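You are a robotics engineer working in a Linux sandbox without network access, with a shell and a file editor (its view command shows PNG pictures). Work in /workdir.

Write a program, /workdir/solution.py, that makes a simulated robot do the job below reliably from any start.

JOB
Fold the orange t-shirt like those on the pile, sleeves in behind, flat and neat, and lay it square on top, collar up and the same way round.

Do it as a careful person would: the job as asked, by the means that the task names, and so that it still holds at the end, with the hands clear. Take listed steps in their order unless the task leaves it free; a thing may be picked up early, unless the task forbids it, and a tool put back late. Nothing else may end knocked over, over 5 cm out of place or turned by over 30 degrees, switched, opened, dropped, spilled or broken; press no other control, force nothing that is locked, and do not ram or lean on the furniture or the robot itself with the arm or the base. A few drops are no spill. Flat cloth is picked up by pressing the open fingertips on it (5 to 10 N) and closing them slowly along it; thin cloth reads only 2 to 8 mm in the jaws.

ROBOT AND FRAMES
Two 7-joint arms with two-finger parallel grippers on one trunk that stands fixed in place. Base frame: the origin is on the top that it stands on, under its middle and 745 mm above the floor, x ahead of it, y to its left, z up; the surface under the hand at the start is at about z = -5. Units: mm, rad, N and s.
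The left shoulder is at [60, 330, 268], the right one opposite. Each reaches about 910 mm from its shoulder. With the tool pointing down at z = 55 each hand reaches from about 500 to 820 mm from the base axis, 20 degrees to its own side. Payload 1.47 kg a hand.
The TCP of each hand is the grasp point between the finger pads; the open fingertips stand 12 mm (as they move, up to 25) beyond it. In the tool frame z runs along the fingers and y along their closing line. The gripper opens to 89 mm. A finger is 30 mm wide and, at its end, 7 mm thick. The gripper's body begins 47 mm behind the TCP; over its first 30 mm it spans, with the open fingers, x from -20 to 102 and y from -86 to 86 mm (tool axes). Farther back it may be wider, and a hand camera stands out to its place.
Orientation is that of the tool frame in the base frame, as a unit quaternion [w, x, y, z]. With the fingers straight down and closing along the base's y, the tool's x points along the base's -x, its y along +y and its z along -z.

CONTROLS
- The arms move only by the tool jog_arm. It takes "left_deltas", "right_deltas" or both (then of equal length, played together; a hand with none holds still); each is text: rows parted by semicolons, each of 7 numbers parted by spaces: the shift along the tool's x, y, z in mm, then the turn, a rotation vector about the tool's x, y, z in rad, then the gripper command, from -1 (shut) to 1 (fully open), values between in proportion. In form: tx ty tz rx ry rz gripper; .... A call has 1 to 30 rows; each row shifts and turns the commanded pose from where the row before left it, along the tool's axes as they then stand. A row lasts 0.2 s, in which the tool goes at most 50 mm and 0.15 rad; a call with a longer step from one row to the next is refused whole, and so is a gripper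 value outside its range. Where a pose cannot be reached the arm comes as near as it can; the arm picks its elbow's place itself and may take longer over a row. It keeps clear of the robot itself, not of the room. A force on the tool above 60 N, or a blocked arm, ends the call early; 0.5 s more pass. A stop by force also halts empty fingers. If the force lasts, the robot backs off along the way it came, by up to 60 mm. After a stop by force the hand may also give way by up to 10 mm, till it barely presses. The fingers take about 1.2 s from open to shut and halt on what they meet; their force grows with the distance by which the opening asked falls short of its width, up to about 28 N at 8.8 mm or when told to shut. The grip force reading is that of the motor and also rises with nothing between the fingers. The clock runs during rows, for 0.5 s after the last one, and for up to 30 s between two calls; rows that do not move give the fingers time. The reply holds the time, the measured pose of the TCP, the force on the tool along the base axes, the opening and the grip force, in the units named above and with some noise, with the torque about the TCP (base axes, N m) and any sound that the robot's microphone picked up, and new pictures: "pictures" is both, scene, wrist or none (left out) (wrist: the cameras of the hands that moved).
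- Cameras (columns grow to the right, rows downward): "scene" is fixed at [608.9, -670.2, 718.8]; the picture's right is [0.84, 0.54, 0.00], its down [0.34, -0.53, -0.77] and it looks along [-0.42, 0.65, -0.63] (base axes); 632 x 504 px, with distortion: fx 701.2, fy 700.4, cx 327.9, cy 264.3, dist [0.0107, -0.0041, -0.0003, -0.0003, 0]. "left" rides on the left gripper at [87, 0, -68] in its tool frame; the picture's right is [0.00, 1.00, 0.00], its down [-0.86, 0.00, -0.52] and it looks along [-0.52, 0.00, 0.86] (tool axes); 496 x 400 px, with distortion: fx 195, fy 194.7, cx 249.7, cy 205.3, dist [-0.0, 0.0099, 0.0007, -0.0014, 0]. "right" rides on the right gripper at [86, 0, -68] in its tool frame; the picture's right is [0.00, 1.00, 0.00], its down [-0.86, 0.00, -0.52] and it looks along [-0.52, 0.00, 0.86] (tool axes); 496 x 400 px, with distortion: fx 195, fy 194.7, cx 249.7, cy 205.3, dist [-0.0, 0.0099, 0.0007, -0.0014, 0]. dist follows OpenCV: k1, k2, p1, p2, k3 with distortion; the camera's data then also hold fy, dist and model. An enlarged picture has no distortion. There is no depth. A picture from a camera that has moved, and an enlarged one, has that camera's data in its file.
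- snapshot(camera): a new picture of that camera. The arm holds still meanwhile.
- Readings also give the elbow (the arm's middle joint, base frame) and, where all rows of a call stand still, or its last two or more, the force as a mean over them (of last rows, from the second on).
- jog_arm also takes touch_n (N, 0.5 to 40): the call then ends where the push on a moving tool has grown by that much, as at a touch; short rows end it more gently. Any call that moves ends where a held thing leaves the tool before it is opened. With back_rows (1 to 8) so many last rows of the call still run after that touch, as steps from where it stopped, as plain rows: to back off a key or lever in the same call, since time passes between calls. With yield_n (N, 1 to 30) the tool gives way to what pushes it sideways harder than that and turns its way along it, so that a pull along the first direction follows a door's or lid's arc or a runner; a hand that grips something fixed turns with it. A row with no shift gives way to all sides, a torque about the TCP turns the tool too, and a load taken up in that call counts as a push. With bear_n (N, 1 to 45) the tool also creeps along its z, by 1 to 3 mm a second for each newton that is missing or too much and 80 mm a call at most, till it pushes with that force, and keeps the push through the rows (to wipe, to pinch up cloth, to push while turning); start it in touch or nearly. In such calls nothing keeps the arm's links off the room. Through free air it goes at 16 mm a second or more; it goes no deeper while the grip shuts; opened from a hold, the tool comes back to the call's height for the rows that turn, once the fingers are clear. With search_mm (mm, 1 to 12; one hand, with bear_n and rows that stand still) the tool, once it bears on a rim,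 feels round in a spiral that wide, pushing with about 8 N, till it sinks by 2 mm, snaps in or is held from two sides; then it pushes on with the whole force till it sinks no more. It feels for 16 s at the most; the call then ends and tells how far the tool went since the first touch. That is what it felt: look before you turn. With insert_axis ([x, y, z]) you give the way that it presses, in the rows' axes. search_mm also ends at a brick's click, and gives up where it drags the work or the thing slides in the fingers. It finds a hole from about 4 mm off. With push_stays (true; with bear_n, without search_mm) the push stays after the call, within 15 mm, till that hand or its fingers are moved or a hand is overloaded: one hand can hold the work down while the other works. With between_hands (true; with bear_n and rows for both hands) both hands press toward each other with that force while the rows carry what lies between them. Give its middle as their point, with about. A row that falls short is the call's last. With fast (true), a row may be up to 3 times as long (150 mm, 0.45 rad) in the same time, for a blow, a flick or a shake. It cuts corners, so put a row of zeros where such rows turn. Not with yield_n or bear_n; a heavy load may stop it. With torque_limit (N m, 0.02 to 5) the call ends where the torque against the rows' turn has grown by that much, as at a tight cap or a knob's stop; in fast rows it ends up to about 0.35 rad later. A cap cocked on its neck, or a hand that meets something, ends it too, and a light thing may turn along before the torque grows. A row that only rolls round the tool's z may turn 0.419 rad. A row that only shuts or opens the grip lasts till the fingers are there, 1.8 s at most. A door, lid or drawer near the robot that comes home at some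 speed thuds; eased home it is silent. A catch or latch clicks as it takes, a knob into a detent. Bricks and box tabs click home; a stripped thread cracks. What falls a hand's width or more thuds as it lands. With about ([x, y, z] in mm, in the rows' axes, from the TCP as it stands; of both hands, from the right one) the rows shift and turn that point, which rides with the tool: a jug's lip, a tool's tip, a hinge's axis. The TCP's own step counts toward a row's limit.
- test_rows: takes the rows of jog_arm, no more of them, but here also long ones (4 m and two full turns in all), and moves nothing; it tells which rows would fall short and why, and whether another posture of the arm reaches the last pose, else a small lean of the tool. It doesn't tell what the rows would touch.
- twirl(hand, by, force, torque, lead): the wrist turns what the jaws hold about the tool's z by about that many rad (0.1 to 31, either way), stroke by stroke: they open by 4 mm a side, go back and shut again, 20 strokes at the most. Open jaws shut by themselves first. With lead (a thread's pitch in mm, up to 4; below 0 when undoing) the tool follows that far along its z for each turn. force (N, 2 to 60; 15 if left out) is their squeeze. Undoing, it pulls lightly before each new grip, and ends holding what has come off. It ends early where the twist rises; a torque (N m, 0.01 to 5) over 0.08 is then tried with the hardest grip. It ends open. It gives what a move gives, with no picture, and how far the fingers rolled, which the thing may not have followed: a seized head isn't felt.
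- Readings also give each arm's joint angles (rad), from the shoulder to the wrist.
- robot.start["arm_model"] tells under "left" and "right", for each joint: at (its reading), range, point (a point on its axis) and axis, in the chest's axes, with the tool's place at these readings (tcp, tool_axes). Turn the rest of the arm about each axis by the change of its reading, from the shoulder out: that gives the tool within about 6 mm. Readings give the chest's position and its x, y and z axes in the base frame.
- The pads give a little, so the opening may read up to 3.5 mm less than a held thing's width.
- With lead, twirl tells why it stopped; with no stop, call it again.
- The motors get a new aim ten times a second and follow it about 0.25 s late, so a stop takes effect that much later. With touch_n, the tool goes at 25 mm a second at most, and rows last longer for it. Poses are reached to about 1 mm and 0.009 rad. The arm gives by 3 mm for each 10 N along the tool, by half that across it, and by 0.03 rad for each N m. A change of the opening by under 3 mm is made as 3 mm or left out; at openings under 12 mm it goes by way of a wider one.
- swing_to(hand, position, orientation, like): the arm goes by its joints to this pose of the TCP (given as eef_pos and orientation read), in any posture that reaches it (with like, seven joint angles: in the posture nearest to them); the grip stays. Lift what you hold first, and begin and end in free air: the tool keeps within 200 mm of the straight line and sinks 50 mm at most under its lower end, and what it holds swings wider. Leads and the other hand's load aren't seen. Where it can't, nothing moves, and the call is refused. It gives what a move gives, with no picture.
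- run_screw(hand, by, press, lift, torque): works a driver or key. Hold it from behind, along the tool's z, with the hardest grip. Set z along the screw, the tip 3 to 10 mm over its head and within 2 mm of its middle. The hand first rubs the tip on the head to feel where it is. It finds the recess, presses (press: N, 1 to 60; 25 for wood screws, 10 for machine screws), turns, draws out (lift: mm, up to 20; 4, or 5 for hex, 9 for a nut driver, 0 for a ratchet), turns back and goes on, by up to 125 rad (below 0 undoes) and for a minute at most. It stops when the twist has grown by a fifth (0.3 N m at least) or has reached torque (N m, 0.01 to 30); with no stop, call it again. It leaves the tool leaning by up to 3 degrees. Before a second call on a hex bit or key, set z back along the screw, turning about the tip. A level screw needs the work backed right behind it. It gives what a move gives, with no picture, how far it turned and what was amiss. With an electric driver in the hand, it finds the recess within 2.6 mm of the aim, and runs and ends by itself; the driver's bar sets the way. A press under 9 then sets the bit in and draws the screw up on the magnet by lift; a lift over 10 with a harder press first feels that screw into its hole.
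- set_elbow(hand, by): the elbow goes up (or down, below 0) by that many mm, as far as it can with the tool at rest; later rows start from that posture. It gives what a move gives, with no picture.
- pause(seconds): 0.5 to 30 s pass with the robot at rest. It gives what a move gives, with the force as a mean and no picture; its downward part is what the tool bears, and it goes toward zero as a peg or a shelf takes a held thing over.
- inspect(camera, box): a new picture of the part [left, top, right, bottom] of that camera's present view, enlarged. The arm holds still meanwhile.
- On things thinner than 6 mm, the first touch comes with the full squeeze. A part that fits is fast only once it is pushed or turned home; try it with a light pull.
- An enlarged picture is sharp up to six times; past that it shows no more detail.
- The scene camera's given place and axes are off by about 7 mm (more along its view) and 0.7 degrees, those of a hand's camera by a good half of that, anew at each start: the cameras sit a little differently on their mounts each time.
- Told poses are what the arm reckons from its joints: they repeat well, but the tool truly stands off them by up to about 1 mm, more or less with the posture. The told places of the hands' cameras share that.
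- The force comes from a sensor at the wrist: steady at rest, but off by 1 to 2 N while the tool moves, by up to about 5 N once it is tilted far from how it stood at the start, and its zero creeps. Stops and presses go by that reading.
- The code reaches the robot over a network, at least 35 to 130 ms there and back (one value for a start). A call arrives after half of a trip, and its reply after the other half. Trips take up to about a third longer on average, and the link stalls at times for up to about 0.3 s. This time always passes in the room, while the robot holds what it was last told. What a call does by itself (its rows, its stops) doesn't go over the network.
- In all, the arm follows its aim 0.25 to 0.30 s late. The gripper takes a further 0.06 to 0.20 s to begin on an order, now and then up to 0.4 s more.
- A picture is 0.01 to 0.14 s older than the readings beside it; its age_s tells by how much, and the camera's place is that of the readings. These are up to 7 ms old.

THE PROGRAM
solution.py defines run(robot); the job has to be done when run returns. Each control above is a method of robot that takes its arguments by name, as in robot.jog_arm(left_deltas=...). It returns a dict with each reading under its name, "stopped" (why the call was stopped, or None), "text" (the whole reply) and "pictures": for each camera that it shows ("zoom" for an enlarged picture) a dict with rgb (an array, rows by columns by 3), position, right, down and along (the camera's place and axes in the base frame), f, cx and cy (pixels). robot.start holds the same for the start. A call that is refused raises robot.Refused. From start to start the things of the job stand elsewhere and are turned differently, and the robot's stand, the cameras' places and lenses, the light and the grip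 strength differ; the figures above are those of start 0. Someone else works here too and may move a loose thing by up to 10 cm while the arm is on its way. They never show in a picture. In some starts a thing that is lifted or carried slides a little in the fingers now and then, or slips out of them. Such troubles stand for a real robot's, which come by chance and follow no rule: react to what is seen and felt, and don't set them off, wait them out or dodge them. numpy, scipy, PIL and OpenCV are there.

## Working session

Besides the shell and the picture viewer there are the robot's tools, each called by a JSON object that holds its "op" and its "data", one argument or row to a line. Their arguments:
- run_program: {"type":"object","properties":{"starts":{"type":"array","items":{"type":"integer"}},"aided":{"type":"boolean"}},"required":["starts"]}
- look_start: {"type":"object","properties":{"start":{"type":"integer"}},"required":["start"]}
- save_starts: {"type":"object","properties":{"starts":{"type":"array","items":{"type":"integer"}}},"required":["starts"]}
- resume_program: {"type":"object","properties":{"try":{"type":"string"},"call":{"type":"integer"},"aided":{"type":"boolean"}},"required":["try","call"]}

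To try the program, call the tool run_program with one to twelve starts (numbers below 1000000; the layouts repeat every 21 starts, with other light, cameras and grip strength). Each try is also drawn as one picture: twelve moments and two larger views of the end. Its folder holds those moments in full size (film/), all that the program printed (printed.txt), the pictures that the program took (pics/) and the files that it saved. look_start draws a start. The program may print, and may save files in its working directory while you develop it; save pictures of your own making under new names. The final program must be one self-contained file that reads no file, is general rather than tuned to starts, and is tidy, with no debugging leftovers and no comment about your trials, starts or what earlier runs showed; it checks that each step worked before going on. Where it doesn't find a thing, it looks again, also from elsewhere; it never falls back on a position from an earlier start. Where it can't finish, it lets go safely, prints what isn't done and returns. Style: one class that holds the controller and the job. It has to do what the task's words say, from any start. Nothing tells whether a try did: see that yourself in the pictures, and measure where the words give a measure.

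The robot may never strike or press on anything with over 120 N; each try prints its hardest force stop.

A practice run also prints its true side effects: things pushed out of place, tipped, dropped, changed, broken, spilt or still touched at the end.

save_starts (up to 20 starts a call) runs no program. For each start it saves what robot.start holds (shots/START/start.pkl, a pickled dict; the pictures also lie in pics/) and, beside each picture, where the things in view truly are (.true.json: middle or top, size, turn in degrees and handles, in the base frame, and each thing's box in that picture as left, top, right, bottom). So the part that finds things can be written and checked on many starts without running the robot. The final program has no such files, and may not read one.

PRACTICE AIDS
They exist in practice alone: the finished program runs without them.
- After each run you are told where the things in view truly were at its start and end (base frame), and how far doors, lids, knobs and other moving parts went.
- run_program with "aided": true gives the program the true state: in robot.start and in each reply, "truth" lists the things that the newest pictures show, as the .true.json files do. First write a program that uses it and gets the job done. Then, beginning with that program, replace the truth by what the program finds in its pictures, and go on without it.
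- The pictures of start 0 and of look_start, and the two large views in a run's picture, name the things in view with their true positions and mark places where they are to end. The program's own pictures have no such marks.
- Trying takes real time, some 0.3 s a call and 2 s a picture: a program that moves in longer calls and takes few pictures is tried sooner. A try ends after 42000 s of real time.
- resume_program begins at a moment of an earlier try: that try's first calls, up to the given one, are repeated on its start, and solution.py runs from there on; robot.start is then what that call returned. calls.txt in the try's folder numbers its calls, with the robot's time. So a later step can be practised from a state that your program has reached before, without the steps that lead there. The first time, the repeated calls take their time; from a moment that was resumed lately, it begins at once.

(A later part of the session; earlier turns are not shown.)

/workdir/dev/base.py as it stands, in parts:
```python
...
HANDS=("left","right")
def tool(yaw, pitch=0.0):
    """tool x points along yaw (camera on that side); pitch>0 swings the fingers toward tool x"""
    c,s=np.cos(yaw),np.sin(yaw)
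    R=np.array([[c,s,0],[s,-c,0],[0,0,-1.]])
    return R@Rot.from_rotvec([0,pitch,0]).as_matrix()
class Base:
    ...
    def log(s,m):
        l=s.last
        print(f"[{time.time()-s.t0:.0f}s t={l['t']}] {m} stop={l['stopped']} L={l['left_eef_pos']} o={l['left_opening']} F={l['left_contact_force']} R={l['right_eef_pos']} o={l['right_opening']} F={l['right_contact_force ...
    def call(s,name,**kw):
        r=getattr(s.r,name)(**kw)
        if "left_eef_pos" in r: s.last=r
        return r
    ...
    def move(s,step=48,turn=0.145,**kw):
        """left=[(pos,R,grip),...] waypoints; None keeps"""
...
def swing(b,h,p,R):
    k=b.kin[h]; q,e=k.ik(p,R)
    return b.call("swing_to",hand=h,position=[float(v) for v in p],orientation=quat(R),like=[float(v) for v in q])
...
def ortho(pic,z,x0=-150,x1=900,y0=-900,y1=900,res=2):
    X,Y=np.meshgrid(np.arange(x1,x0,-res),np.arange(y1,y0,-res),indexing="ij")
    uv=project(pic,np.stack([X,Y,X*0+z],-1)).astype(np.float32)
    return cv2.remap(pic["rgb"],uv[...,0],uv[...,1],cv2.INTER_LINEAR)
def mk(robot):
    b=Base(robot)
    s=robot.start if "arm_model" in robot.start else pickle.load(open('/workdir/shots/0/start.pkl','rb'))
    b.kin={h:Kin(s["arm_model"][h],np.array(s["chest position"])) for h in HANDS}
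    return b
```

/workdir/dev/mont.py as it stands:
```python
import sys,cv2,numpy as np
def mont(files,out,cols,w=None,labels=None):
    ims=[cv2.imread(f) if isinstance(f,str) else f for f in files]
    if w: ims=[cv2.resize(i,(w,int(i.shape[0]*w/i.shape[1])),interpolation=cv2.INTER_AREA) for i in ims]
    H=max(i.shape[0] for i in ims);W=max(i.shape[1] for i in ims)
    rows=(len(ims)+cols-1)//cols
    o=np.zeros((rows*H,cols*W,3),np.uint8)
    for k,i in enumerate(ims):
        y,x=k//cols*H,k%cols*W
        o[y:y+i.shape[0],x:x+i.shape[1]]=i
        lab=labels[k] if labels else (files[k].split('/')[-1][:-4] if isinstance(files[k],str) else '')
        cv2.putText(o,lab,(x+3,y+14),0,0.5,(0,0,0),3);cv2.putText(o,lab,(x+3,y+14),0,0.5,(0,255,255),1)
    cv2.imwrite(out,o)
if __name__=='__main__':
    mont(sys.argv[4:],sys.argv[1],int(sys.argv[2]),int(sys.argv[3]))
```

{"op": "run_program", "data": {
  "starts": [0,1,2,3,4,5,6,7,8,9,10,11],
  "aided": true
}}

```text
start 0: the program ran to its end; ended at 7 s after 4 calls; force stops 0; side effects: none; picture: runs/004_start0/film.png
truly, at the start (base frame, mm): orange t-shirt middle [255.0, -180.0, 21.0], its own corners (two of the hem, then the upper outer ends) [[271.0, -169.0, -3.0], [204.0, -164.0, -3.0], [162.0, -161.0, 1.0], [353.0, -169.0, -4.0]], the middle of its top edge [161.0, -114.0, -3.0], 24% lying open; folded blue t-shirt middle [241.0, -515.0, 27.0], turned -67.0 degrees; folded green t-shirt middle [249.0, -501.0, 5.0], turned -70.0 degrees
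truly, at the end (base frame, mm): orange t-shirt middle [255.0, -180.0, 21.0], its own corners (two of the hem, then the upper outer ends) [[271.0, -169.0, -3.0], [204.0, -164.0, -3.0], [162.0, -161.0, 1.0], [353.0, -169.0, -4.0]], the middle of its top edge [161.0, -114.0, -3.0], 24% lying open
[3s t=3.7] swing stop=None L=[330.2, 259.9, 530.3] o=88.8 F=[0.1, -0.2, 0.0] R=[362.6, -471.1, 308.9] o=88.8 F=[0.0, 0.0, 0.0]
[0.337, -0.719, 0.012, 1.859, -0.112, 1.665, 0.319]
[6s t=6.9] swing stop=None L=[330.3, 259.6, 530.2] o=88.8 F=[0.1, -0.3, -0.1] R=[329.8, -259.9, 529.7] o=88.8 F=[0.5, 1.1, -0.4]
[0.344, -0.717, 0.01, 1.857, -0.115, 1.67, 0.323]
[8s t=6.9] end stop=None L=[330.3, 259.6, 530.2] o=88.8 F=[0.1, -0.3, -0.1] R=[329.8, -259.9, 529.7] o=88.8 F=[0.5, 1.1, -0.4]

start 1: the program ran to its end; ended at 7 s after 4 calls; force stops 0; side effects: none; picture: runs/004_start1/film.png
truly, at the start (base frame, mm): orange t-shirt middle [223.0, -232.0, 25.0], its own corners (two of the hem, then the upper outer ends) [[204.0, -233.0, 0.0], [259.0, -271.0, 0.0], [294.0, -295.0, 4.0], [132.0, -192.0, 0.0]], the middle of its top edge [272.0, -336.0, 1.0], 24% lying open; folded blue t-shirt middle [278.0, 181.0, 30.0], turned 96.0 degrees; folded green t-shirt middle [266.0, 170.0, 9.0], turned 93.0 degrees
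truly, at the end (base frame, mm): orange t-shirt middle [223.0, -232.0, 25.0], its own corners (two of the hem, then the upper outer ends) [[204.0, -233.0, 0.0], [259.0, -271.0, 0.0], [294.0, -295.0, 4.0], [132.0, -192.0, 0.0]], the middle of its top edge [272.0, -336.0, 1.0], 24% lying open
[4s t=3.7] swing stop=None L=[329.5, 260.5, 529.6] o=88.9 F=[0.1, -0.1, -0.2] R=[410.3, -497.9, 317.7] o=88.9 F=[0.0, 0.0, 0.0]
[0.34, -0.717, 0.009, 1.857, -0.112, 1.67, 0.323]
[6s t=7.0] swing stop=None L=[329.7, 260.2, 529.6] o=88.9 F=[0.1, -0.2, -0.2] R=[330.1, -260.4, 530.4] o=88.9 F=[0.3, -0.3, 0.1]
[0.342, -0.717, 0.009, 1.855, -0.112, 1.669, 0.318]
[8s t=7.0] end stop=None L=[329.7, 260.2, 529.6] o=88.9 F=[0.1, -0.2, -0.2] R=[330.1, -260.4, 530.4] o=88.9 F=[0.3, -0.3, 0.1]

start 2: the program ran to its end; ended at 7 s after 4 calls; force stops 0; side effects: none; picture: runs/004_start2/film.png
truly, at the start (base frame, mm): orange t-shirt middle [212.0, -137.0, 17.0], its own corners (two of the hem, then the upper outer ends) [[229.0, -130.0, -7.0], [166.0, -110.0, -7.0], [125.0, -97.0, -3.0], [310.0, -147.0, -8.0]], the middle of its top edge [135.0, -51.0, -7.0], 24% lying open; folded blue t-shirt middle [429.0, -591.0, 22.0], turned -36.0 degrees; folded green t-shirt middle [428.0, -575.0, 1.0], turned -38.0 degrees
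truly, at the end (base frame, mm): orange t-shirt middle [212.0, -137.0, 17.0], its own corners (two of the hem, then the upper outer ends) [[229.0, -130.0, -7.0], [166.0, -110.0, -7.0], [125.0, -97.0, -3.0], [310.0, -147.0, -8.0]], the middle of its top edge [135.0, -51.0, -7.0], 24% lying open
[3s t=4.0] swing stop=None L=[329.9, 260.0, 530.1] o=88.7 F=[0.3, -0.1, 0.0] R=[290.2, -450.8, 263.9] o=88.7 F=[0.1, -0.1, 0.1]
[0.344, -0.717, 0.01, 1.857, -0.115, 1.669, 0.319]
[6s t=7.2] swing stop=None L=[329.9, 259.9, 530.0] o=88.7 F=[0.3, -0.1, 0.0] R=[330.1, -260.1, 530.8] o=88.7 F=[0.1, -0.5, -0.2]
[0.342, -0.716, 0.009, 1.854, -0.113, 1.67, 0.318]
[9s t=7.2] end stop=None L=[329.9, 259.9, 530.0] o=88.7 F=[0.3, -0.1, 0.0] R=[330.1, -260.1, 530.8] o=88.7 F=[0.1, -0.5, -0.2]

start 3: the program ran to its end; ended at 8 s after 4 calls; force stops 0; side effects: none; picture: runs/004_start3/film.png
truly, at the start (base frame, mm): orange t-shirt middle [205.0, -68.0, 26.0], its own corners (two of the hem, then the upper outer ends) [[186.0, -69.0, 1.0], [241.0, -107.0, 1.0], [276.0, -131.0, 5.0], [114.0, -29.0, 1.0]], the middle of its top edge [253.0, -172.0, 1.0], 24% lying open; folded blue t-shirt middle [309.0, 326.0, 31.0], turned 117.0 degrees; folded green t-shirt middle [303.0, 321.0, 10.0], turned 114.0 degrees
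truly, at the end (base frame, mm): orange t-shirt middle [205.0, -68.0, 26.0], its own corners (two of the hem, then the upper outer ends) [[186.0, -69.0, 1.0], [241.0, -107.0, 1.0], [276.0, -131.0, 5.0], [114.0, -29.0, 1.0]], the middle of its top edge [253.0, -172.0, 1.0], 24% lying open
[3s t=3.9] swing stop=None L=[330.2, 259.8, 529.9] o=88.7 F=[-0.4, 0.4, 0.0] R=[351.4, -173.1, 329.1] o=88.7 F=[0.0, 0.0, 0.0]
[0.34, -0.712, 0.012, 1.854, -0.112, 1.674, 0.321]
[6s t=7.8] swing stop=None L=[330.3, 259.8, 529.9] o=88.7 F=[-0.2, 0.3, 0.1] R=[329.8, -259.6, 529.3] o=88.7 F=[0.2, 0.1, 0.0]
[0.333, -0.714, 0.014, 1.854, -0.108, 1.674, 0.318]
[7s t=7.8] end stop=None L=[330.3, 259.8, 529.9] o=88.7 F=[-0.2, 0.3, 0.1] R=[329.8, -259.6, 529.3] o=88.7 F=[0.2, 0.1, 0.0]

start 4: the program ran to its end; ended at 8 s after 4 calls; force stops 0; side effects: none; picture: runs/004_start4/film.png
truly, at the start (base frame, mm): orange t-shirt middle [266.0, -110.0, 18.0], its own corners (two of the hem, then the upper outer ends) [[285.0, -113.0, -7.0], [241.0, -63.0, -7.0], [212.0, -32.0, -3.0], [345.0, -170.0, -7.0]], the middle of its top edge [244.0, 3.0, -6.0], 24% lying open; folded blue t-shirt middle [256.0, -481.0, 23.0], turned -92.0 degrees; folded green t-shirt middle [267.0, -477.0, 2.0], turned -95.0 degrees
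truly, at the end (base frame, mm): orange t-shirt middle [266.0, -110.0, 18.0], its own corners (two of the hem, then the upper outer ends) [[285.0, -113.0, -7.0], [241.0, -63.0, -7.0], [212.0, -32.0, -3.0], [345.0, -170.0, -7.0]], the middle of its top edge [244.0, 3.0, -6.0], 24% lying open
[3s t=3.9] swing stop=None L=[330.1, 260.7, 529.9] o=88.7 F=[-0.1, 0.2, 0.1] R=[433.1, -286.5, 286.6] o=88.7 F=[0.0, 0.1, 0.0]
[0.339, -0.714, 0.009, 1.854, -0.108, 1.672, 0.319]
[7s t=7.7] swing stop=None L=[330.0, 260.1, 529.8] o=88.7 F=[0.1, 0.0, 0.2] R=[329.9, -260.4, 530.0] o=88.7 F=[0.1, 0.0, 0.0]
[0.358, -0.716, 0.003, 1.855, -0.12, 1.672, 0.328]
[9s t=7.7] end stop=None L=[330.0, 260.1, 529.8] o=88.7 F=[0.1, 0.0, 0.2] R=[329.9, -260.4, 530.0] o=88.7 F=[0.1, 0.0, 0.0]

start 5: the program ran to its end; ended at 8 s after 4 calls; force stops 0; side effects: none; picture: runs/004_start5/film.png
truly, at the start (base frame, mm): orange t-shirt middle [176.0, 55.0, 25.0], its own corners (two of the hem, then the upper outer ends) [[163.0, 69.0, 0.0], [165.0, 3.0, 0.0], [167.0, -39.0, 4.0], [153.0, 151.0, 0.0]], the middle of its top edge [121.0, -46.0, 0.0], 24% lying open; folded blue t-shirt middle [474.0, 326.0, 30.0], turned 53.0 degrees; folded green t-shirt middle [458.0, 326.0, 9.0], turned 50.0 degrees
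truly, at the end (base frame, mm): orange t-shirt middle [176.0, 55.0, 25.0], its own corners (two of the hem, then the upper outer ends) [[163.0, 69.0, 0.0], [165.0, 3.0, 0.0], [167.0, -39.0, 4.0], [153.0, 151.0, 0.0]], the middle of its top edge [121.0, -46.0, 0.0], 24% lying open
[3s t=3.9] swing stop=stopped (left hand): the arm was blocked (forearm on something outside); the commanded pose is now the measured one L=[341.9, 250.5, 510.2] o=88.8 F=[-0.1, 0.0, 0.2] R=[433.8, -330.3, 299.0] o=88.8 F=[-0.1, -0.1, 0.2]
[0.051, -0.705, 0.169, 1.897, 0.005, 1.628, 0.593]
[6s t=7.9] swing stop=None L=[341.9, 250.5, 510.1] o=88.8 F=[-0.2, 0.0, 0.1] R=[330.1, -260.3, 530.2] o=88.8 F=[0.3, -0.1, -0.2]
[0.339, -0.716, 0.01, 1.855, -0.11, 1.67, 0.318]
[8s t=7.9] end stop=None L=[341.9, 250.5, 510.1] o=88.8 F=[-0.2, 0.0, 0.1] R=[330.1, -260.3, 530.2] o=88.8 F=[0.3, -0.1, -0.2]

start 6: the program ran to its end; ended at 7 s after 4 calls; force stops 0; side effects: none; picture: runs/004_start6/film.png
truly, at the start (base frame, mm): orange t-shirt middle [204.0, -148.0, 21.0], its own corners (two of the hem, then the upper outer ends) [[217.0, -134.0, -3.0], [151.0, -144.0, -3.0], [109.0, -151.0, 1.0], [297.0, -114.0, -3.0]], the middle of its top edge [97.0, -106.0, -3.0], 24% lying open; folded blue t-shirt middle [487.0, -557.0, 27.0], turned -73.0 degrees; folded green t-shirt middle [491.0, -547.0, 6.0], turned -76.0 degrees
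truly, at the end (base frame, mm): orange t-shirt middle [204.0, -148.0, 21.0], its own corners (two of the hem, then the upper outer ends) [[217.0, -134.0, -3.0], [151.0, -144.0, -3.0], [109.0, -151.0, 1.0], [297.0, -114.0, -3.0]], the middle of its top edge [97.0, -106.0, -3.0], 24% lying open
[3s t=3.8] swing stop=None L=[329.5, 260.3, 530.6] o=88.7 F=[0.0, 0.5, 0.2] R=[407.5, -508.3, 333.9] o=88.7 F=[0.0, 0.0, 0.1]
[0.339, -0.716, 0.009, 1.854, -0.108, 1.672, 0.321]
[6s t=7.0] swing stop=None L=[329.8, 260.0, 530.5] o=88.7 F=[0.0, 0.3, 0.2] R=[330.0, -260.3, 530.4] o=88.7 F=[-0.4, 0.0, -0.1]
[0.346, -0.714, 0.009, 1.854, -0.115, 1.672, 0.318]
[8s t=7.0] end stop=None L=[329.8, 260.0, 530.5] o=88.7 F=[0.0, 0.3, 0.2] R=[330.0, -260.3, 530.4] o=88.7 F=[-0.4, 0.0, -0.1]

start 7: the program ran to its end; ended at 8 s after 4 calls; force stops 0; side effects: none; picture: runs/004_start7/film.png
truly, at the start (base frame, mm): orange t-shirt middle [314.0, -16.0, 25.0], its own corners (two of the hem, then the upper outer ends) [[296.0, -12.0, 0.0], [338.0, -64.0, 0.0], [365.0, -96.0, 4.0], [238.0, 47.0, 0.0]], the middle of its top edge [331.0, -129.0, 0.0], 24% lying open; folded blue t-shirt middle [462.0, 403.0, 30.0], turned 84.0 degrees; folded green t-shirt middle [449.0, 399.0, 9.0], turned 81.0 degrees
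truly, at the end (base frame, mm): orange t-shirt middle [314.0, -16.0, 25.0], its own corners (two of the hem, then the upper outer ends) [[296.0, -12.0, 0.0], [338.0, -64.0, 0.0], [365.0, -96.0, 4.0], [238.0, 47.0, 0.0]], the middle of its top edge [331.0, -129.0, 0.0], 24% lying open
[3s t=4.0] swing stop=None L=[353.6, 168.1, 354.6] o=88.8 F=[0.1, -0.1, 0.0] R=[330.0, -260.5, 530.2] o=88.8 F=[-1.4, 0.0, -1.1]
[0.346, -0.714, 0.007, 1.854, -0.113, 1.674, 0.325]
[6s t=7.9] swing stop=None L=[330.0, 259.9, 530.4] o=88.8 F=[-0.3, -0.2, 0.5] R=[330.2, -260.4, 530.1] o=88.8 F=[-1.6, 0.3, -1.0]
[0.337, -0.714, 0.012, 1.854, -0.11, 1.67, 0.318]
[7s t=7.9] end stop=None L=[330.0, 259.9, 530.4] o=88.8 F=[-0.3, -0.2, 0.5] R=[330.2, -260.4, 530.1] o=88.8 F=[-1.6, 0.3, -1.0]

start 8: the program ran to its end; ended at 8 s after 4 calls; force stops 0; side effects: none; picture: runs/004_start8/film.png
truly, at the start (base frame, mm): orange t-shirt middle [347.0, 0.0, 21.0], its own corners (two of the hem, then the upper outer ends) [[331.0, 11.0, -4.0], [351.0, -53.0, -3.0], [363.0, -93.0, 1.0], [301.0, 88.0, -4.0]], the middle of its top edge [320.0, -111.0, -3.0], 24% lying open; folded blue t-shirt middle [317.0, 396.0, 26.0], turned 100.0 degrees; folded green t-shirt middle [308.0, 389.0, 5.0], turned 97.0 degrees
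truly, at the end (base frame, mm): orange t-shirt middle [347.0, 0.0, 21.0], its own corners (two of the hem, then the upper outer ends) [[331.0, 11.0, -4.0], [351.0, -53.0, -3.0], [363.0, -93.0, 1.0], [301.0, 88.0, -4.0]], the middle of its top edge [320.0, -111.0, -3.0], 24% lying open
[3s t=3.9] swing stop=None L=[488.8, 338.3, 312.6] o=88.9 F=[0.0, 0.1, -0.1] R=[329.6, -259.0, 529.9] o=88.9 F=[0.2, 0.2, -0.4]
[0.34, -0.712, 0.014, 1.854, -0.113, 1.674, 0.325]
[7s t=7.9] swing stop=None L=[329.6, 260.1, 529.9] o=88.9 F=[-0.3, 0.2, -0.1] R=[329.9, -259.2, 530.1] o=88.9 F=[0.3, -0.1, -0.3]
[0.363, -0.716, 0.002, 1.855, -0.124, 1.674, 0.33]
[9s t=7.9] end stop=None L=[329.6, 260.1, 529.9] o=88.9 F=[-0.3, 0.2, -0.1] R=[329.9, -259.2, 530.1] o=88.9 F=[0.3, -0.1, -0.3]

start 9: the program ran to its end; ended at 8 s after 4 calls; force stops 0; side effects: none; picture: runs/004_start9/film.png
truly, at the start (base frame, mm): orange t-shirt middle [240.0, -14.0, 24.0], its own corners (two of the hem, then the upper outer ends) [[258.0, -7.0, 0.0], [195.0, 14.0, 0.0], [154.0, 26.0, 4.0], [339.0, -25.0, 0.0]], the middle of its top edge [164.0, 72.0, 0.0], 24% lying open; folded blue t-shirt middle [277.0, -471.0, 30.0], turned -102.0 degrees; folded green t-shirt middle [287.0, -474.0, 9.0], turned -105.0 degrees
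truly, at the end (base frame, mm): orange t-shirt middle [240.0, -14.0, 24.0], its own corners (two of the hem, then the upper outer ends) [[258.0, -7.0, 0.0], [195.0, 14.0, 0.0], [154.0, 26.0, 4.0], [339.0, -25.0, 0.0]], the middle of its top edge [164.0, 72.0, 0.0], 24% lying open
[3s t=4.0] swing stop=None L=[329.9, 259.9, 530.0] o=88.8 F=[0.2, -0.4, 0.3] R=[460.9, -408.8, 253.8] o=88.8 F=[-0.1, 0.0, 0.1]
[0.342, -0.716, 0.01, 1.857, -0.112, 1.67, 0.323]
[7s t=7.5] swing stop=None L=[330.1, 260.2, 530.0] o=88.8 F=[0.1, -0.3, 0.1] R=[329.5, -260.2, 530.1] o=88.8 F=[0.4, 0.0, -0.3]
[0.344, -0.712, 0.009, 1.852, -0.112, 1.676, 0.319]
[9s t=7.5] end stop=None L=[330.1, 260.2, 530.0] o=88.8 F=[0.1, -0.3, 0.1] R=[329.5, -260.2, 530.1] o=88.8 F=[0.4, 0.0, -0.3]

start 10: the program ran to its end; ended at 7 s after 4 calls; force stops 0; side effects: none; picture: runs/004_start10/film.png
truly, at the start (base frame, mm): orange t-shirt middle [303.0, -188.0, 18.0], its own corners (two of the hem, then the upper outer ends) [[287.0, -199.0, -6.0], [353.0, -205.0, -6.0], [396.0, -208.0, -2.0], [205.0, -199.0, -7.0]], the middle of its top edge [396.0, -255.0, -6.0], 24% lying open
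truly, at the end (base frame, mm): orange t-shirt middle [303.0, -188.0, 18.0], its own corners (two of the hem, then the upper outer ends) [[287.0, -199.0, -6.0], [353.0, -205.0, -6.0], [396.0, -208.0, -2.0], [205.0, -199.0, -7.0]], the middle of its top edge [396.0, -255.0, -6.0], 24% lying open
[3s t=3.9] swing stop=None L=[330.0, 260.2, 529.6] o=88.8 F=[0.2, -0.3, 0.2] R=[384.6, -455.7, 314.5] o=88.8 F=[0.0, 0.1, -0.1]
[0.342, -0.717, 0.012, 1.859, -0.115, 1.669, 0.325]
[6s t=7.1] swing stop=None L=[330.0, 260.4, 529.8] o=88.8 F=[0.1, -0.1, 0.0] R=[330.3, -260.3, 529.9] o=88.8 F=[-0.7, 0.8, -0.2]
[0.342, -0.717, 0.007, 1.857, -0.11, 1.667, 0.316]
[7s t=7.1] end stop=None L=[330.0, 260.4, 529.8] o=88.8 F=[0.1, -0.1, 0.0] R=[330.3, -260.3, 529.9] o=88.8 F=[-0.7, 0.8, -0.2]

start 11: the program ran to its end; ended at 8 s after 4 calls; force stops 0; side effects: none; picture: runs/004_start11/film.png
truly, at the start (base frame, mm): orange t-shirt middle [267.0, 179.0, 24.0], its own corners (two of the hem, then the upper outer ends) [[250.0, 187.0, -1.0], [279.0, 127.0, -1.0], [298.0, 89.0, 3.0], [207.0, 257.0, -1.0]], the middle of its top edge [258.0, 64.0, -1.0], 24% lying open; folded blue t-shirt middle [349.0, 539.0, 29.0], turned 96.0 degrees; folded green t-shirt middle [338.0, 530.0, 8.0], turned 94.0 degrees
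truly, at the end (base frame, mm): orange t-shirt middle [267.0, 179.0, 24.0], its own corners (two of the hem, then the upper outer ends) [[250.0, 187.0, -1.0], [279.0, 127.0, -1.0], [298.0, 89.0, 3.0], [207.0, 257.0, -1.0]], the middle of its top edge [258.0, 64.0, -1.0], 24% lying open
[3s t=3.9] swing stop=None L=[416.8, 334.1, 315.8] o=88.9 F=[0.0, 0.0, 0.0] R=[329.8, -260.1, 529.6] o=88.9 F=[-0.2, 0.1, -0.4]
[0.335, -0.714, 0.012, 1.854, -0.106, 1.674, 0.321]
[7s t=8.2] swing stop=None L=[330.1, 260.2, 530.2] o=88.9 F=[-1.0, -0.1, 0.6] R=[330.0, -259.8, 529.6] o=88.9 F=[-0.4, 0.0, -0.1]
[0.337, -0.716, 0.012, 1.855, -0.112, 1.672, 0.318]
[10s t=8.2] end stop=None L=[330.1, 260.2, 530.2] o=88.9 F=[-1.0, -0.1, 0.6] R=[330.0, -259.8, 529.6] o=88.9 F=[-0.4, 0.0, -0.1]
```

{"op": "run_program", "data": {
  "starts": [12,13,14,15,16,17,18,19],
  "aided": true
}}

```text
start 12: the program ran to its end; ended at 7 s after 4 calls; force stops 0; side effects: none; picture: runs/005_start12/film.png
truly, at the start (base frame, mm): orange t-shirt middle [254.0, -238.0, 23.0], its own corners (two of the hem, then the upper outer ends) [[236.0, -244.0, -2.0], [299.0, -267.0, -2.0], [339.0, -281.0, 2.0], [156.0, -223.0, -2.0]], the middle of its top edge [327.0, -327.0, -1.0], 24% lying open; folded blue t-shirt middle [238.0, 121.0, 28.0], turned 92.0 degrees; folded green t-shirt middle [226.0, 115.0, 7.0], turned 89.0 degrees
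truly, at the end (base frame, mm): orange t-shirt middle [254.0, -238.0, 23.0], its own corners (two of the hem, then the upper outer ends) [[236.0, -244.0, -2.0], [299.0, -267.0, -2.0], [339.0, -281.0, 2.0], [156.0, -223.0, -2.0]], the middle of its top edge [327.0, -327.0, -1.0], 24% lying open
[3s t=3.9] swing stop=None L=[329.9, 260.5, 529.8] o=88.7 F=[0.3, -0.4, -0.1] R=[439.7, -477.9, 303.9] o=88.7 F=[0.0, -0.1, 0.0]
[0.332, -0.716, 0.012, 1.855, -0.105, 1.672, 0.316]
[6s t=7.2] swing stop=None L=[330.0, 260.2, 529.9] o=88.7 F=[0.4, -0.2, -0.2] R=[329.3, -260.1, 530.3] o=88.7 F=[0.4, 0.3, 0.9]
[0.342, -0.716, 0.01, 1.854, -0.113, 1.674, 0.321]
[8s t=7.2] end stop=None L=[330.0, 260.2, 529.9] o=88.7 F=[0.4, -0.2, -0.2] R=[329.3, -260.1, 530.3] o=88.7 F=[0.4, 0.3, 0.9]

start 13: the program ran to its end; ended at 8 s after 4 calls; force stops 0; side effects: none; picture: runs/005_start13/film.png
truly, at the start (base frame, mm): orange t-shirt middle [224.0, -48.0, 16.0], its own corners (two of the hem, then the upper outer ends) [[205.0, -49.0, -8.0], [259.0, -87.0, -8.0], [294.0, -111.0, -4.0], [134.0, -7.0, -9.0]], the middle of its top edge [271.0, -152.0, -8.0], 24% lying open; folded blue t-shirt middle [351.0, 439.0, 22.0], turned 99.0 degrees; folded green t-shirt middle [340.0, 427.0, 1.0], turned 96.0 degrees
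truly, at the end (base frame, mm): orange t-shirt middle [224.0, -48.0, 16.0], its own corners (two of the hem, then the upper outer ends) [[205.0, -49.0, -8.0], [259.0, -87.0, -8.0], [294.0, -111.0, -4.0], [134.0, -7.0, -9.0]], the middle of its top edge [271.0, -152.0, -8.0], 24% lying open
[3s t=4.0] swing stop=None L=[432.7, 164.2, 264.6] o=88.9 F=[0.1, 0.0, 0.0] R=[329.8, -260.5, 530.6] o=88.9 F=[-1.2, 0.3, -0.2]
[0.323, -0.716, 0.017, 1.854, -0.105, 1.67, 0.316]
[6s t=8.1] swing stop=None L=[329.4, 260.5, 530.1] o=88.9 F=[0.2, 0.1, 0.3] R=[330.0, -260.4, 530.3] o=88.9 F=[-1.1, 0.4, -0.2]
[0.342, -0.717, 0.009, 1.857, -0.113, 1.67, 0.321]
[8s t=8.1] end stop=None L=[329.4, 260.5, 530.1] o=88.9 F=[0.2, 0.1, 0.3] R=[330.0, -260.4, 530.3] o=88.9 F=[-1.1, 0.4, -0.2]

start 14: the program ran to its end; ended at 8 s after 4 calls; force stops 0; side effects: none; picture: runs/005_start14/film.png
truly, at the start (base frame, mm): orange t-shirt middle [163.0, 78.0, 18.0], its own corners (two of the hem, then the upper outer ends) [[145.0, 81.0, -6.0], [190.0, 32.0, -6.0], [219.0, 1.0, -2.0], [83.0, 135.0, -7.0]], the middle of its top edge [189.0, -34.0, -6.0], 24% lying open; folded blue t-shirt middle [394.0, 403.0, 24.0], turned 75.0 degrees; folded green t-shirt middle [380.0, 398.0, 3.0], turned 72.0 degrees
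truly, at the end (base frame, mm): orange t-shirt middle [163.0, 78.0, 18.0], its own corners (two of the hem, then the upper outer ends) [[145.0, 81.0, -6.0], [190.0, 32.0, -6.0], [219.0, 1.0, -2.0], [83.0, 135.0, -7.0]], the middle of its top edge [189.0, -34.0, -6.0], 24% lying open
[3s t=3.9] swing stop=None L=[385.6, 316.6, 346.8] o=88.8 F=[-0.1, 0.1, 0.0] R=[330.1, -260.4, 530.2] o=88.8 F=[-0.8, 0.1, 0.0]
[0.339, -0.714, 0.01, 1.852, -0.112, 1.674, 0.318]
[7s t=8.0] swing stop=None L=[330.2, 259.9, 530.2] o=88.8 F=[-0.1, 0.0, -0.1] R=[330.2, -260.1, 530.2] o=88.8 F=[-0.9, 0.2, -0.1]
[0.323, -0.714, 0.017, 1.854, -0.101, 1.67, 0.311]
[8s t=8.0] end stop=None L=[330.2, 259.9, 530.2] o=88.8 F=[-0.1, 0.0, -0.1] R=[330.2, -260.1, 530.2] o=88.8 F=[-0.9, 0.2, -0.1]

start 15: the program ran to its end; ended at 7 s after 4 calls; force stops 0; side effects: none; picture: runs/005_start15/film.png
truly, at the start (base frame, mm): orange t-shirt middle [113.0, -155.0, 25.0], its own corners (two of the hem, then the upper outer ends) [[129.0, -144.0, 1.0], [62.0, -141.0, 1.0], [20.0, -140.0, 5.0], [211.0, -139.0, 1.0]], the middle of its top edge [16.0, -94.0, 1.0], 24% lying open; folded blue t-shirt middle [443.0, -270.0, 31.0], turned -24.0 degrees; folded green t-shirt middle [443.0, -259.0, 10.0], turned -26.0 degrees
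truly, at the end (base frame, mm): orange t-shirt middle [113.0, -155.0, 25.0], its own corners (two of the hem, then the upper outer ends) [[129.0, -144.0, 1.0], [62.0, -141.0, 1.0], [20.0, -140.0, 5.0], [211.0, -139.0, 1.0]], the middle of its top edge [16.0, -94.0, 1.0], 24% lying open
[3s t=3.8] swing stop=None L=[330.3, 260.5, 530.3] o=88.8 F=[0.3, 0.0, 0.4] R=[379.4, -516.5, 297.1] o=88.8 F=[0.1, -0.1, 0.2]
[0.342, -0.71, 0.009, 1.85, -0.112, 1.676, 0.321]
[6s t=7.0] swing stop=None L=[329.7, 260.2, 530.3] o=88.8 F=[0.5, -0.1, 0.4] R=[329.8, -260.1, 529.7] o=88.8 F=[-0.2, -0.1, 0.1]
[0.34, -0.714, 0.01, 1.855, -0.112, 1.674, 0.318]
[8s t=7.0] end stop=None L=[329.7, 260.2, 530.3] o=88.8 F=[0.5, -0.1, 0.4] R=[329.8, -260.1, 529.7] o=88.8 F=[-0.2, -0.1, 0.1]

start 16: the program ran to its end; ended at 7 s after 4 calls; force stops 0; side effects: none; picture: runs/005_start16/film.png
truly, at the start (base frame, mm): orange t-shirt middle [177.0, -138.0, 20.0], its own corners (two of the hem, then the upper outer ends) [[194.0, -145.0, -5.0], [162.0, -86.0, -4.0], [141.0, -50.0, 0.0], [241.0, -213.0, -5.0]], the middle of its top edge [180.0, -23.0, -4.0], 24% lying open; folded blue t-shirt middle [62.0, -570.0, 25.0], turned -103.0 degrees; folded green t-shirt middle [72.0, -572.0, 4.0], turned -106.0 degrees
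truly, at the end (base frame, mm): orange t-shirt middle [177.0, -138.0, 20.0], its own corners (two of the hem, then the upper outer ends) [[194.0, -145.0, -5.0], [162.0, -86.0, -4.0], [141.0, -50.0, 0.0], [241.0, -213.0, -5.0]], the middle of its top edge [180.0, -23.0, -4.0], 24% lying open
[3s t=3.7] swing stop=None L=[329.9, 259.9, 529.5] o=88.9 F=[-0.1, -0.1, 0.0] R=[371.7, -496.8, 314.7] o=88.9 F=[0.0, -0.2, 0.2]
[0.34, -0.717, 0.01, 1.857, -0.112, 1.67, 0.325]
[6s t=6.9] swing stop=None L=[329.9, 259.6, 529.6] o=88.9 F=[0.0, -0.1, 0.0] R=[330.0, -260.2, 529.7] o=88.9 F=[0.3, 0.0, -0.2]
[0.342, -0.716, 0.007, 1.857, -0.11, 1.67, 0.319]
[8s t=6.9] end stop=None L=[329.9, 259.6, 529.6] o=88.9 F=[0.0, -0.1, 0.0] R=[330.0, -260.2, 529.7] o=88.9 F=[0.3, 0.0, -0.2]

start 17: the program ran to its end; ended at 8 s after 4 calls; force stops 0; side effects: none; picture: runs/005_start17/film.png
truly, at the start (base frame, mm): orange t-shirt middle [279.0, -84.0, 17.0], its own corners (two of the hem, then the upper outer ends) [[297.0, -78.0, -7.0], [235.0, -53.0, -7.0], [196.0, -37.0, -3.0], [376.0, -102.0, -7.0]], the middle of its top edge [209.0, 8.0, -7.0], 24% lying open; folded blue t-shirt middle [369.0, -346.0, 23.0], turned -97.0 degrees; folded green t-shirt middle [378.0, -342.0, 2.0], turned -99.0 degrees
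truly, at the end (base frame, mm): orange t-shirt middle [279.0, -84.0, 17.0], its own corners (two of the hem, then the upper outer ends) [[297.0, -78.0, -7.0], [235.0, -53.0, -7.0], [196.0, -37.0, -3.0], [376.0, -102.0, -7.0]], the middle of its top edge [209.0, 8.0, -7.0], 24% lying open
[3s t=4.0] swing stop=None L=[330.2, 259.7, 530.0] o=88.8 F=[0.1, -0.3, -0.4] R=[369.0, -279.4, 347.3] o=88.8 F=[0.1, -0.1, 0.0]
[0.342, -0.716, 0.01, 1.857, -0.113, 1.669, 0.319]
[7s t=8.1] swing stop=None L=[330.2, 259.7, 529.9] o=88.8 F=[0.4, -0.5, -0.5] R=[329.5, -260.2, 529.6] o=88.8 F=[-0.2, 0.0, -0.1]
[0.335, -0.717, 0.012, 1.857, -0.106, 1.672, 0.318]
[8s t=8.1] end stop=None L=[330.2, 259.7, 529.9] o=88.8 F=[0.4, -0.5, -0.5] R=[329.5, -260.2, 529.6] o=88.8 F=[-0.2, 0.0, -0.1]

start 18: the program ran to its end; ended at 7 s after 4 calls; force stops 0; side effects: none; picture: runs/005_start18/film.png
truly, at the start (base frame, mm): orange t-shirt middle [292.0, 271.0, 16.0], its own corners (two of the hem, then the upper outer ends) [[311.0, 272.0, -8.0], [258.0, 312.0, -8.0], [224.0, 337.0, -4.0], [381.0, 228.0, -9.0]], the middle of its top edge [248.0, 377.0, -8.0], 24% lying open; folded blue t-shirt middle [178.0, -85.0, 22.0], turned -98.0 degrees; folded green t-shirt middle [189.0, -83.0, 0.0], turned -101.0 degrees
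truly, at the end (base frame, mm): orange t-shirt middle [292.0, 271.0, 16.0], its own corners (two of the hem, then the upper outer ends) [[311.0, 272.0, -8.0], [258.0, 312.0, -8.0], [224.0, 337.0, -4.0], [381.0, 228.0, -9.0]], the middle of its top edge [248.0, 377.0, -8.0], 24% lying open
[3s t=3.8] swing stop=None L=[442.3, 473.5, 343.6] o=88.7 F=[0.0, 0.1, 0.0] R=[329.7, -260.5, 529.8] o=88.7 F=[0.3, 0.1, 0.0]
[0.344, -0.717, 0.009, 1.859, -0.113, 1.67, 0.321]
[6s t=7.2] swing stop=None L=[329.8, 259.6, 530.6] o=88.7 F=[0.3, 0.0, 0.4] R=[329.9, -260.3, 529.9] o=88.7 F=[0.2, 0.1, 0.0]
[0.335, -0.717, 0.014, 1.855, -0.11, 1.669, 0.319]
[8s t=7.2] end stop=None L=[329.8, 259.6, 530.6] o=88.7 F=[0.3, 0.0, 0.4] R=[329.9, -260.3, 529.9] o=88.7 F=[0.2, 0.1, 0.0]

start 19: the program ran to its end; ended at 7 s after 4 calls; force stops 0; side effects: none; picture: runs/005_start19/film.png
truly, at the start (base frame, mm): orange t-shirt middle [222.0, -180.0, 21.0], its own corners (two of the hem, then the upper outer ends) [[204.0, -173.0, -3.0], [236.0, -232.0, -3.0], [256.0, -269.0, 1.0], [159.0, -104.0, -3.0]], the middle of its top edge [217.0, -295.0, -3.0], 24% lying open; folded blue t-shirt middle [286.0, 157.0, 27.0], turned 116.0 degrees; folded green t-shirt middle [280.0, 152.0, 6.0], turned 114.0 degrees
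truly, at the end (base frame, mm): orange t-shirt middle [222.0, -180.0, 21.0], its own corners (two of the hem, then the upper outer ends) [[204.0, -173.0, -3.0], [236.0, -232.0, -3.0], [256.0, -269.0, 1.0], [159.0, -104.0, -3.0]], the middle of its top edge [217.0, -295.0, -3.0], 24% lying open
[3s t=3.8] swing stop=None L=[329.9, 260.0, 529.6] o=88.7 F=[0.0, -0.1, -0.1] R=[339.2, -458.1, 259.3] o=88.7 F=[0.1, 0.0, 0.0]
[0.342, -0.717, 0.009, 1.857, -0.112, 1.669, 0.321]
[6s t=6.8] swing stop=None L=[330.0, 259.6, 529.7] o=88.7 F=[-0.1, -0.2, -0.1] R=[329.6, -260.2, 530.1] o=88.7 F=[-0.9, -0.5, -0.5]
[0.342, -0.714, 0.007, 1.852, -0.108, 1.674, 0.316]
[7s t=6.8] end stop=None L=[330.0, 259.6, 529.7] o=88.7 F=[-0.1, -0.2, -0.1] R=[329.6, -260.2, 530.1] o=88.7 F=[-0.9, -0.5, -0.5]
```

```bash
cd /workdir; cat > dev/surv.py <<'E'
import sys,glob;sys.path.insert(0,'dev')
from base import *
from mont import mont
ims=[]
for i in range(20):
    d=glob.glob(f'runs/00[45]_start{i}')[0]
    o=[ortho(pickle.load(open(f'{d}/{h}.pkl','rb'))['pictures'][h],-5,x0=-200,x1=1000,y0=-1000,y1=1000,res=4) for h in HANDS]
    im=np.concatenate([o[0][:,:250],o[1][:,250:]],1)[...,::-1].copy()
    for x in range(0,1000,200):
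        for y in range(-800,801,200): cv2.circle(im,((1000-y)//4,(1000-x)//4),1,(0,0,255),-1)
    ims.append(im)
mont(ims,'dev/m.png',4,labels=[str(i) for i in range(20)])
E
python3 dev/surv.py
```

```text
(no output)
```

View /workdir/dev/m.png

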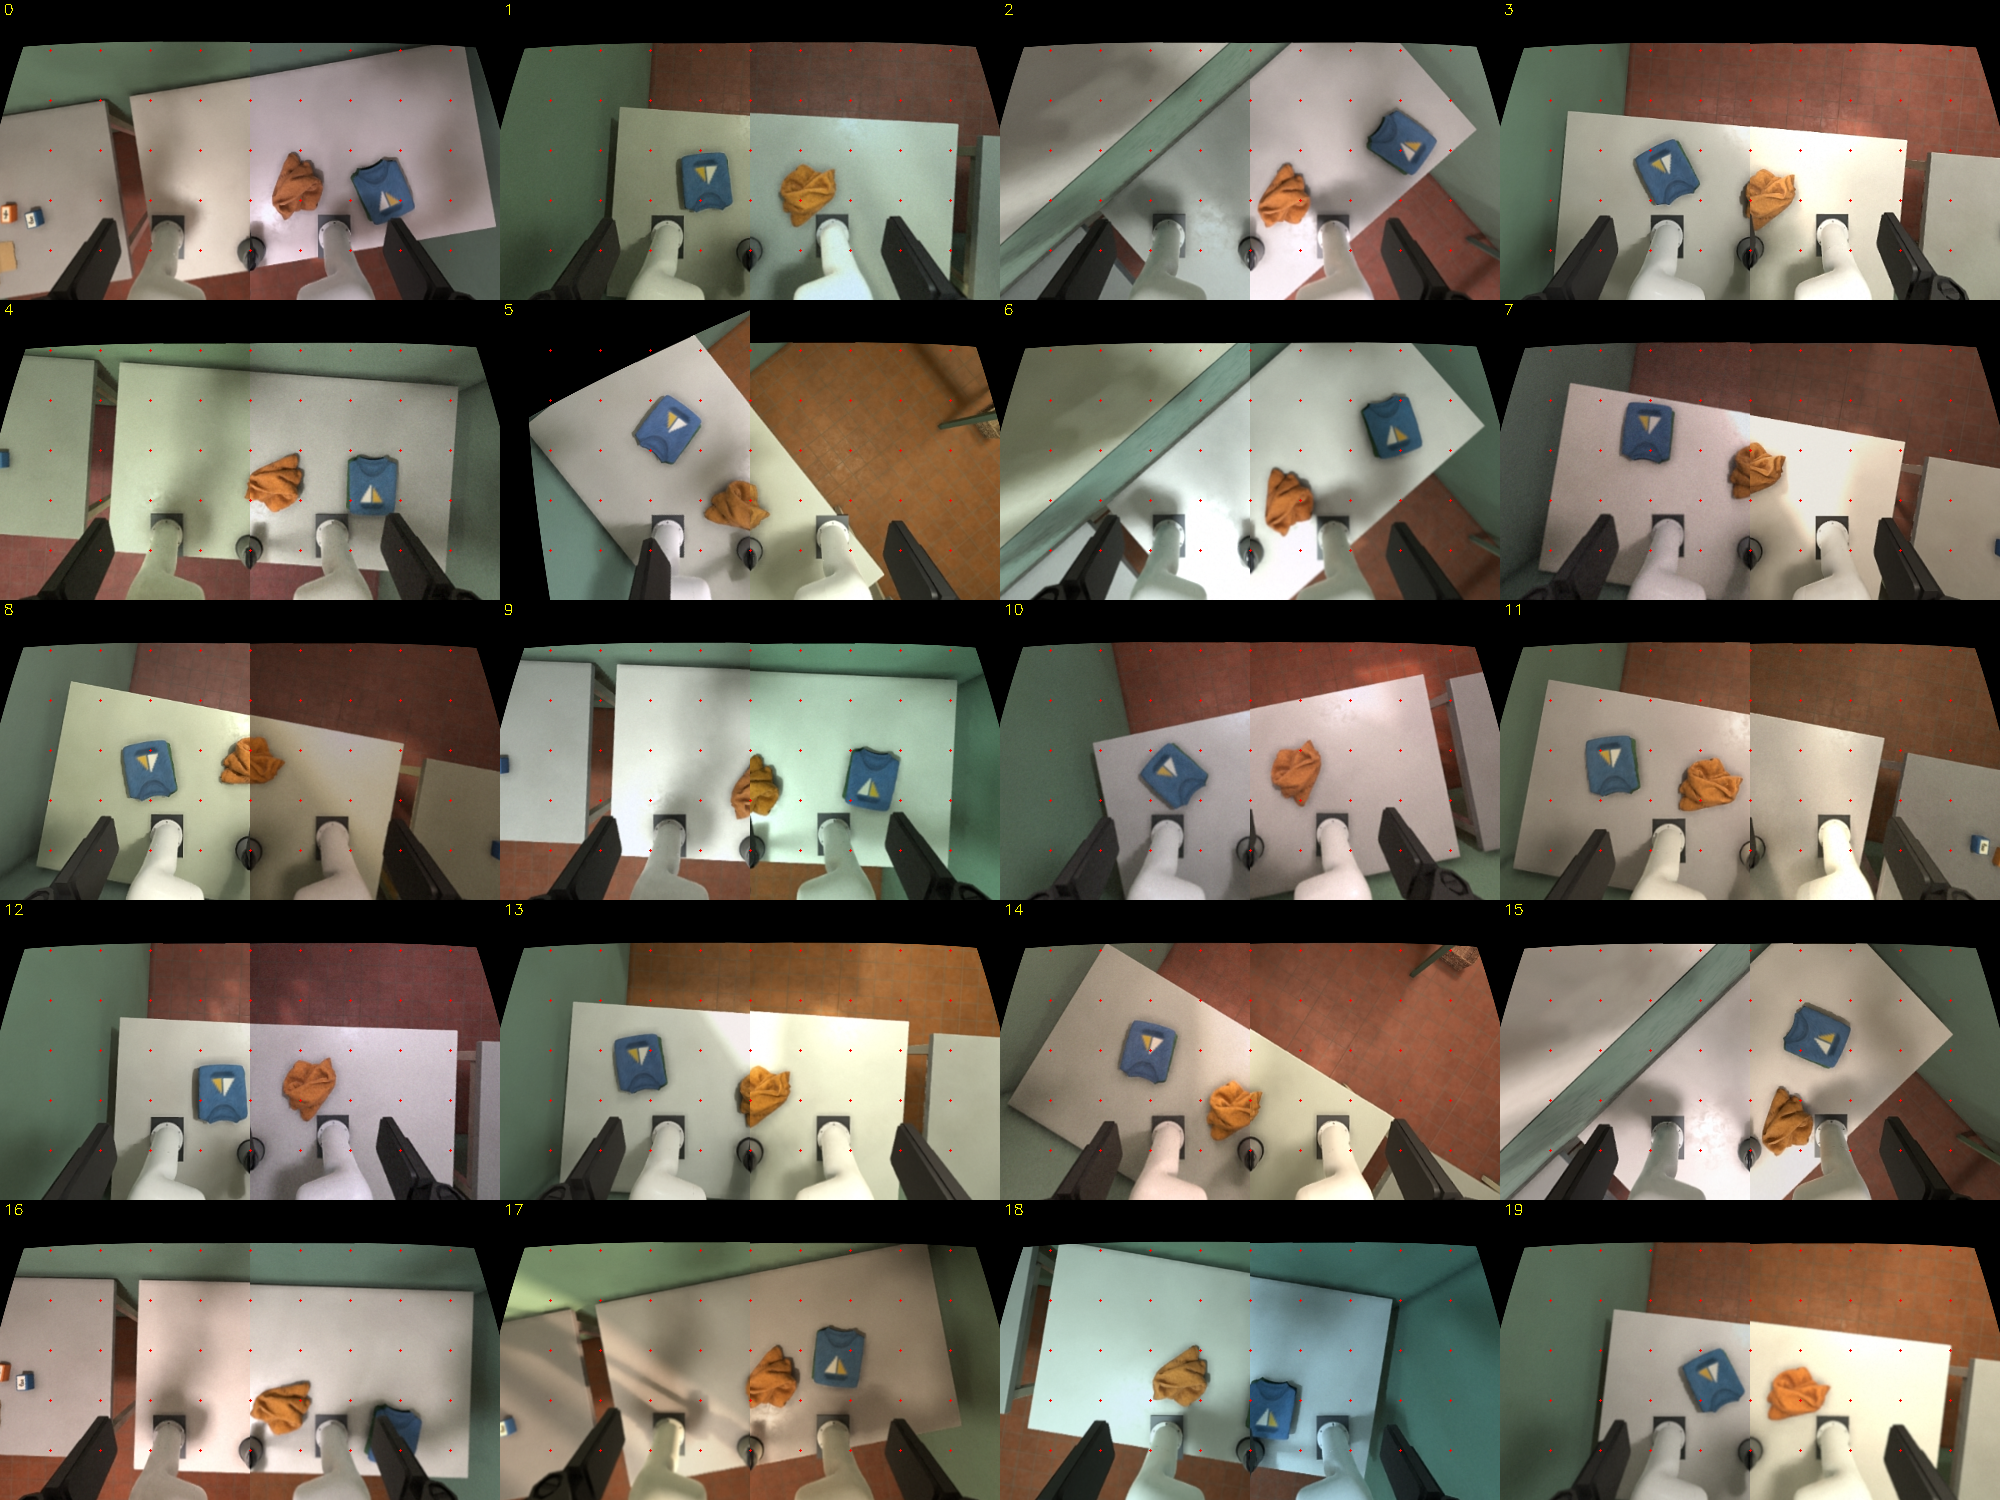

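View /workdir/runs/004_start5/film.png

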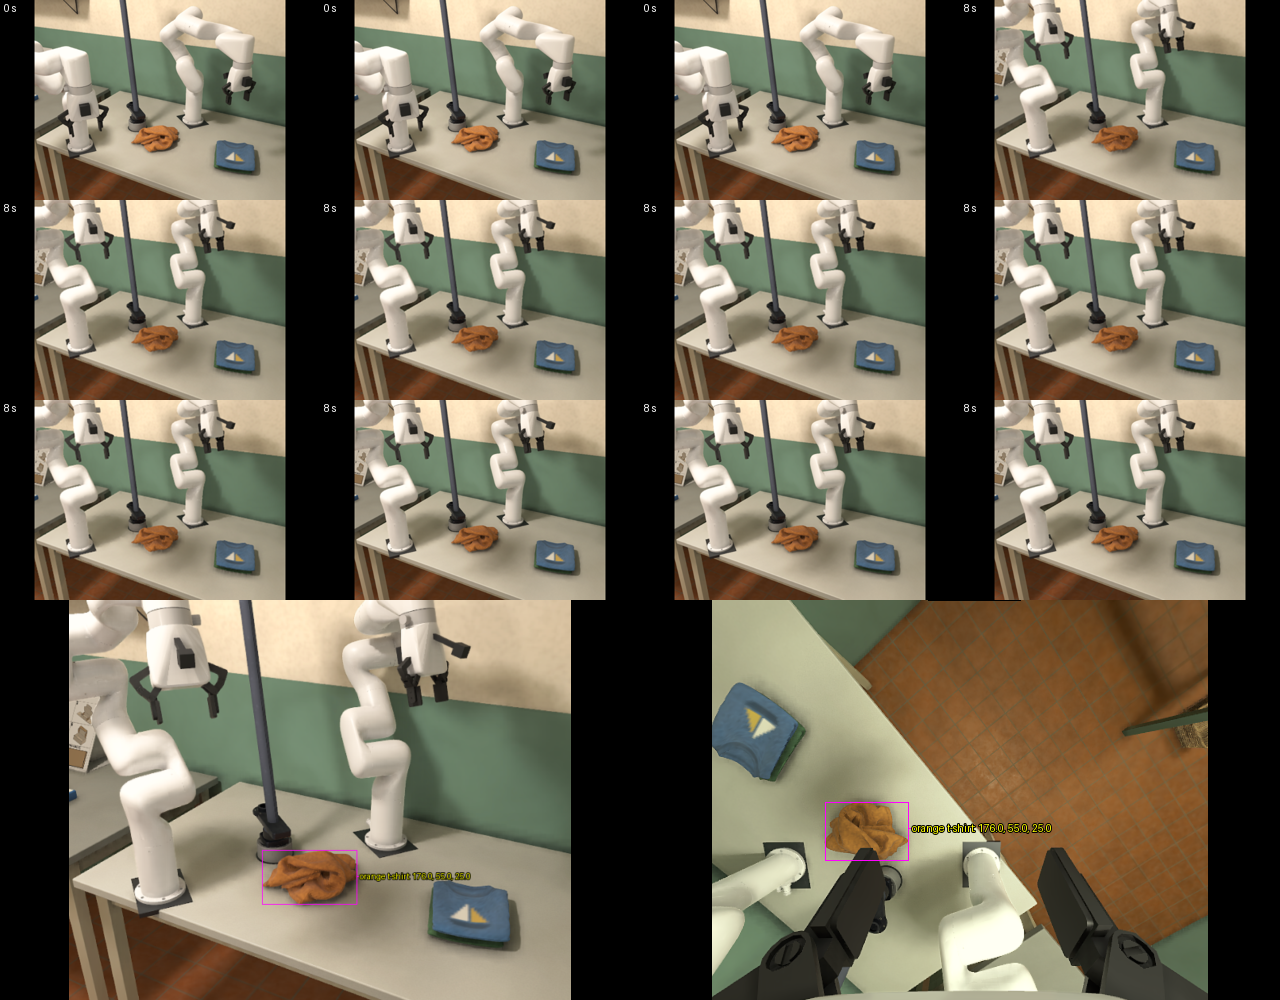

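```bash
cd /workdir; cat >> dev/base.py <<'E'
def truth(r):
    for t in r.get("truth",[]):
        if t["name"].startswith("orange"): return t
def tstr(r):
    t=truth(r)
    return None if t is None else f"own={np.array(t['own_corners']).astype(int).tolist()} neck={np.array(t['neck']).astype(int).tolist()} open={t['lies_open']} top={t['top_z']}"
def aim(pos,target,up=(0,0,1)):
    """tool pose whose camera at pos looks at target; picture's top toward up"""
    a=np.array(target,float)-pos;a/=np.linalg.norm(a)
    d=-(np.array(up,float)-a*(a@up));d/=np.linalg.norm(d)
    r=np.cross(d,a)
    C=np.array([[0,1,0],[-0.857,0,-0.515],[-0.515,0,0.857]])
    R=np.array([r,d,a]).T@C
    U,_,V=np.linalg.svd(R);R=U@V
    return np.array(pos,float)-R@[87,0,-68],R
def _log(s,m):
    l=s.last
    f=lambda v:" ".join(f"{x:.0f}" for x in v)
    sh=[x for x in l["text"].split("\n") if "out of reach" in x]
    s.lines=getattr(s,"lines",None) or open("log.txt","w")
    print(f"[{time.time()-s.t0:.0f}s t={l['t']}] {m} {l['stopped'] or ''} L={f(l['left_eef_pos'])} o={l['left_opening']} F={l['left_contact_force']} R={f(l['right_eef_pos'])} o={l['right_opening']} F={l['right_contact_force']} {sh or ''}",file=s.lines,flush=True)
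Base.log=_log
E
cat > solution.py <<'E'
import sys,os
sys.path.insert(0,'/workdir/dev')
from base import *
def run(robot):
    b=mk(robot)
    c=np.array(truth(robot.start)["centre"])
    swing(b,"left",[330,260,450],tool(0,0.35))
    swing(b,"right",[c[0],c[1],200],tool(0)); b.log("over")
    r=b.move(right=([c[0],c[1],80],)); b.log("over")
    r=b.move(right=([c[0],c[1],-10],),touch_n=6,pictures="wrist"); b.log("touch")
    r=b.move(right=(None,None,-1),pictures="wrist"); b.log("shut")
    r=b.move(right=([380,-60,480],),pictures="both"); b.log("lift "+str(tstr(r)))
    r=b.move(right=([400,-30,680],tool(0.6,1.2)),pictures="both"); b.log("lift2 "+str(tstr(r)))
    r=b.call("pause",seconds=2); b.log("pause")
    r=b.move(left=([400,300,350],tool(-1.5,1.2)),pictures="both"); b.log("look "+str(tstr(r)))
    r=b.move(left=([400,300,350],tool(-1.5,1.9)),pictures="both"); b.log("look "+str(tstr(r)))
E
```

```text
(no output)
```

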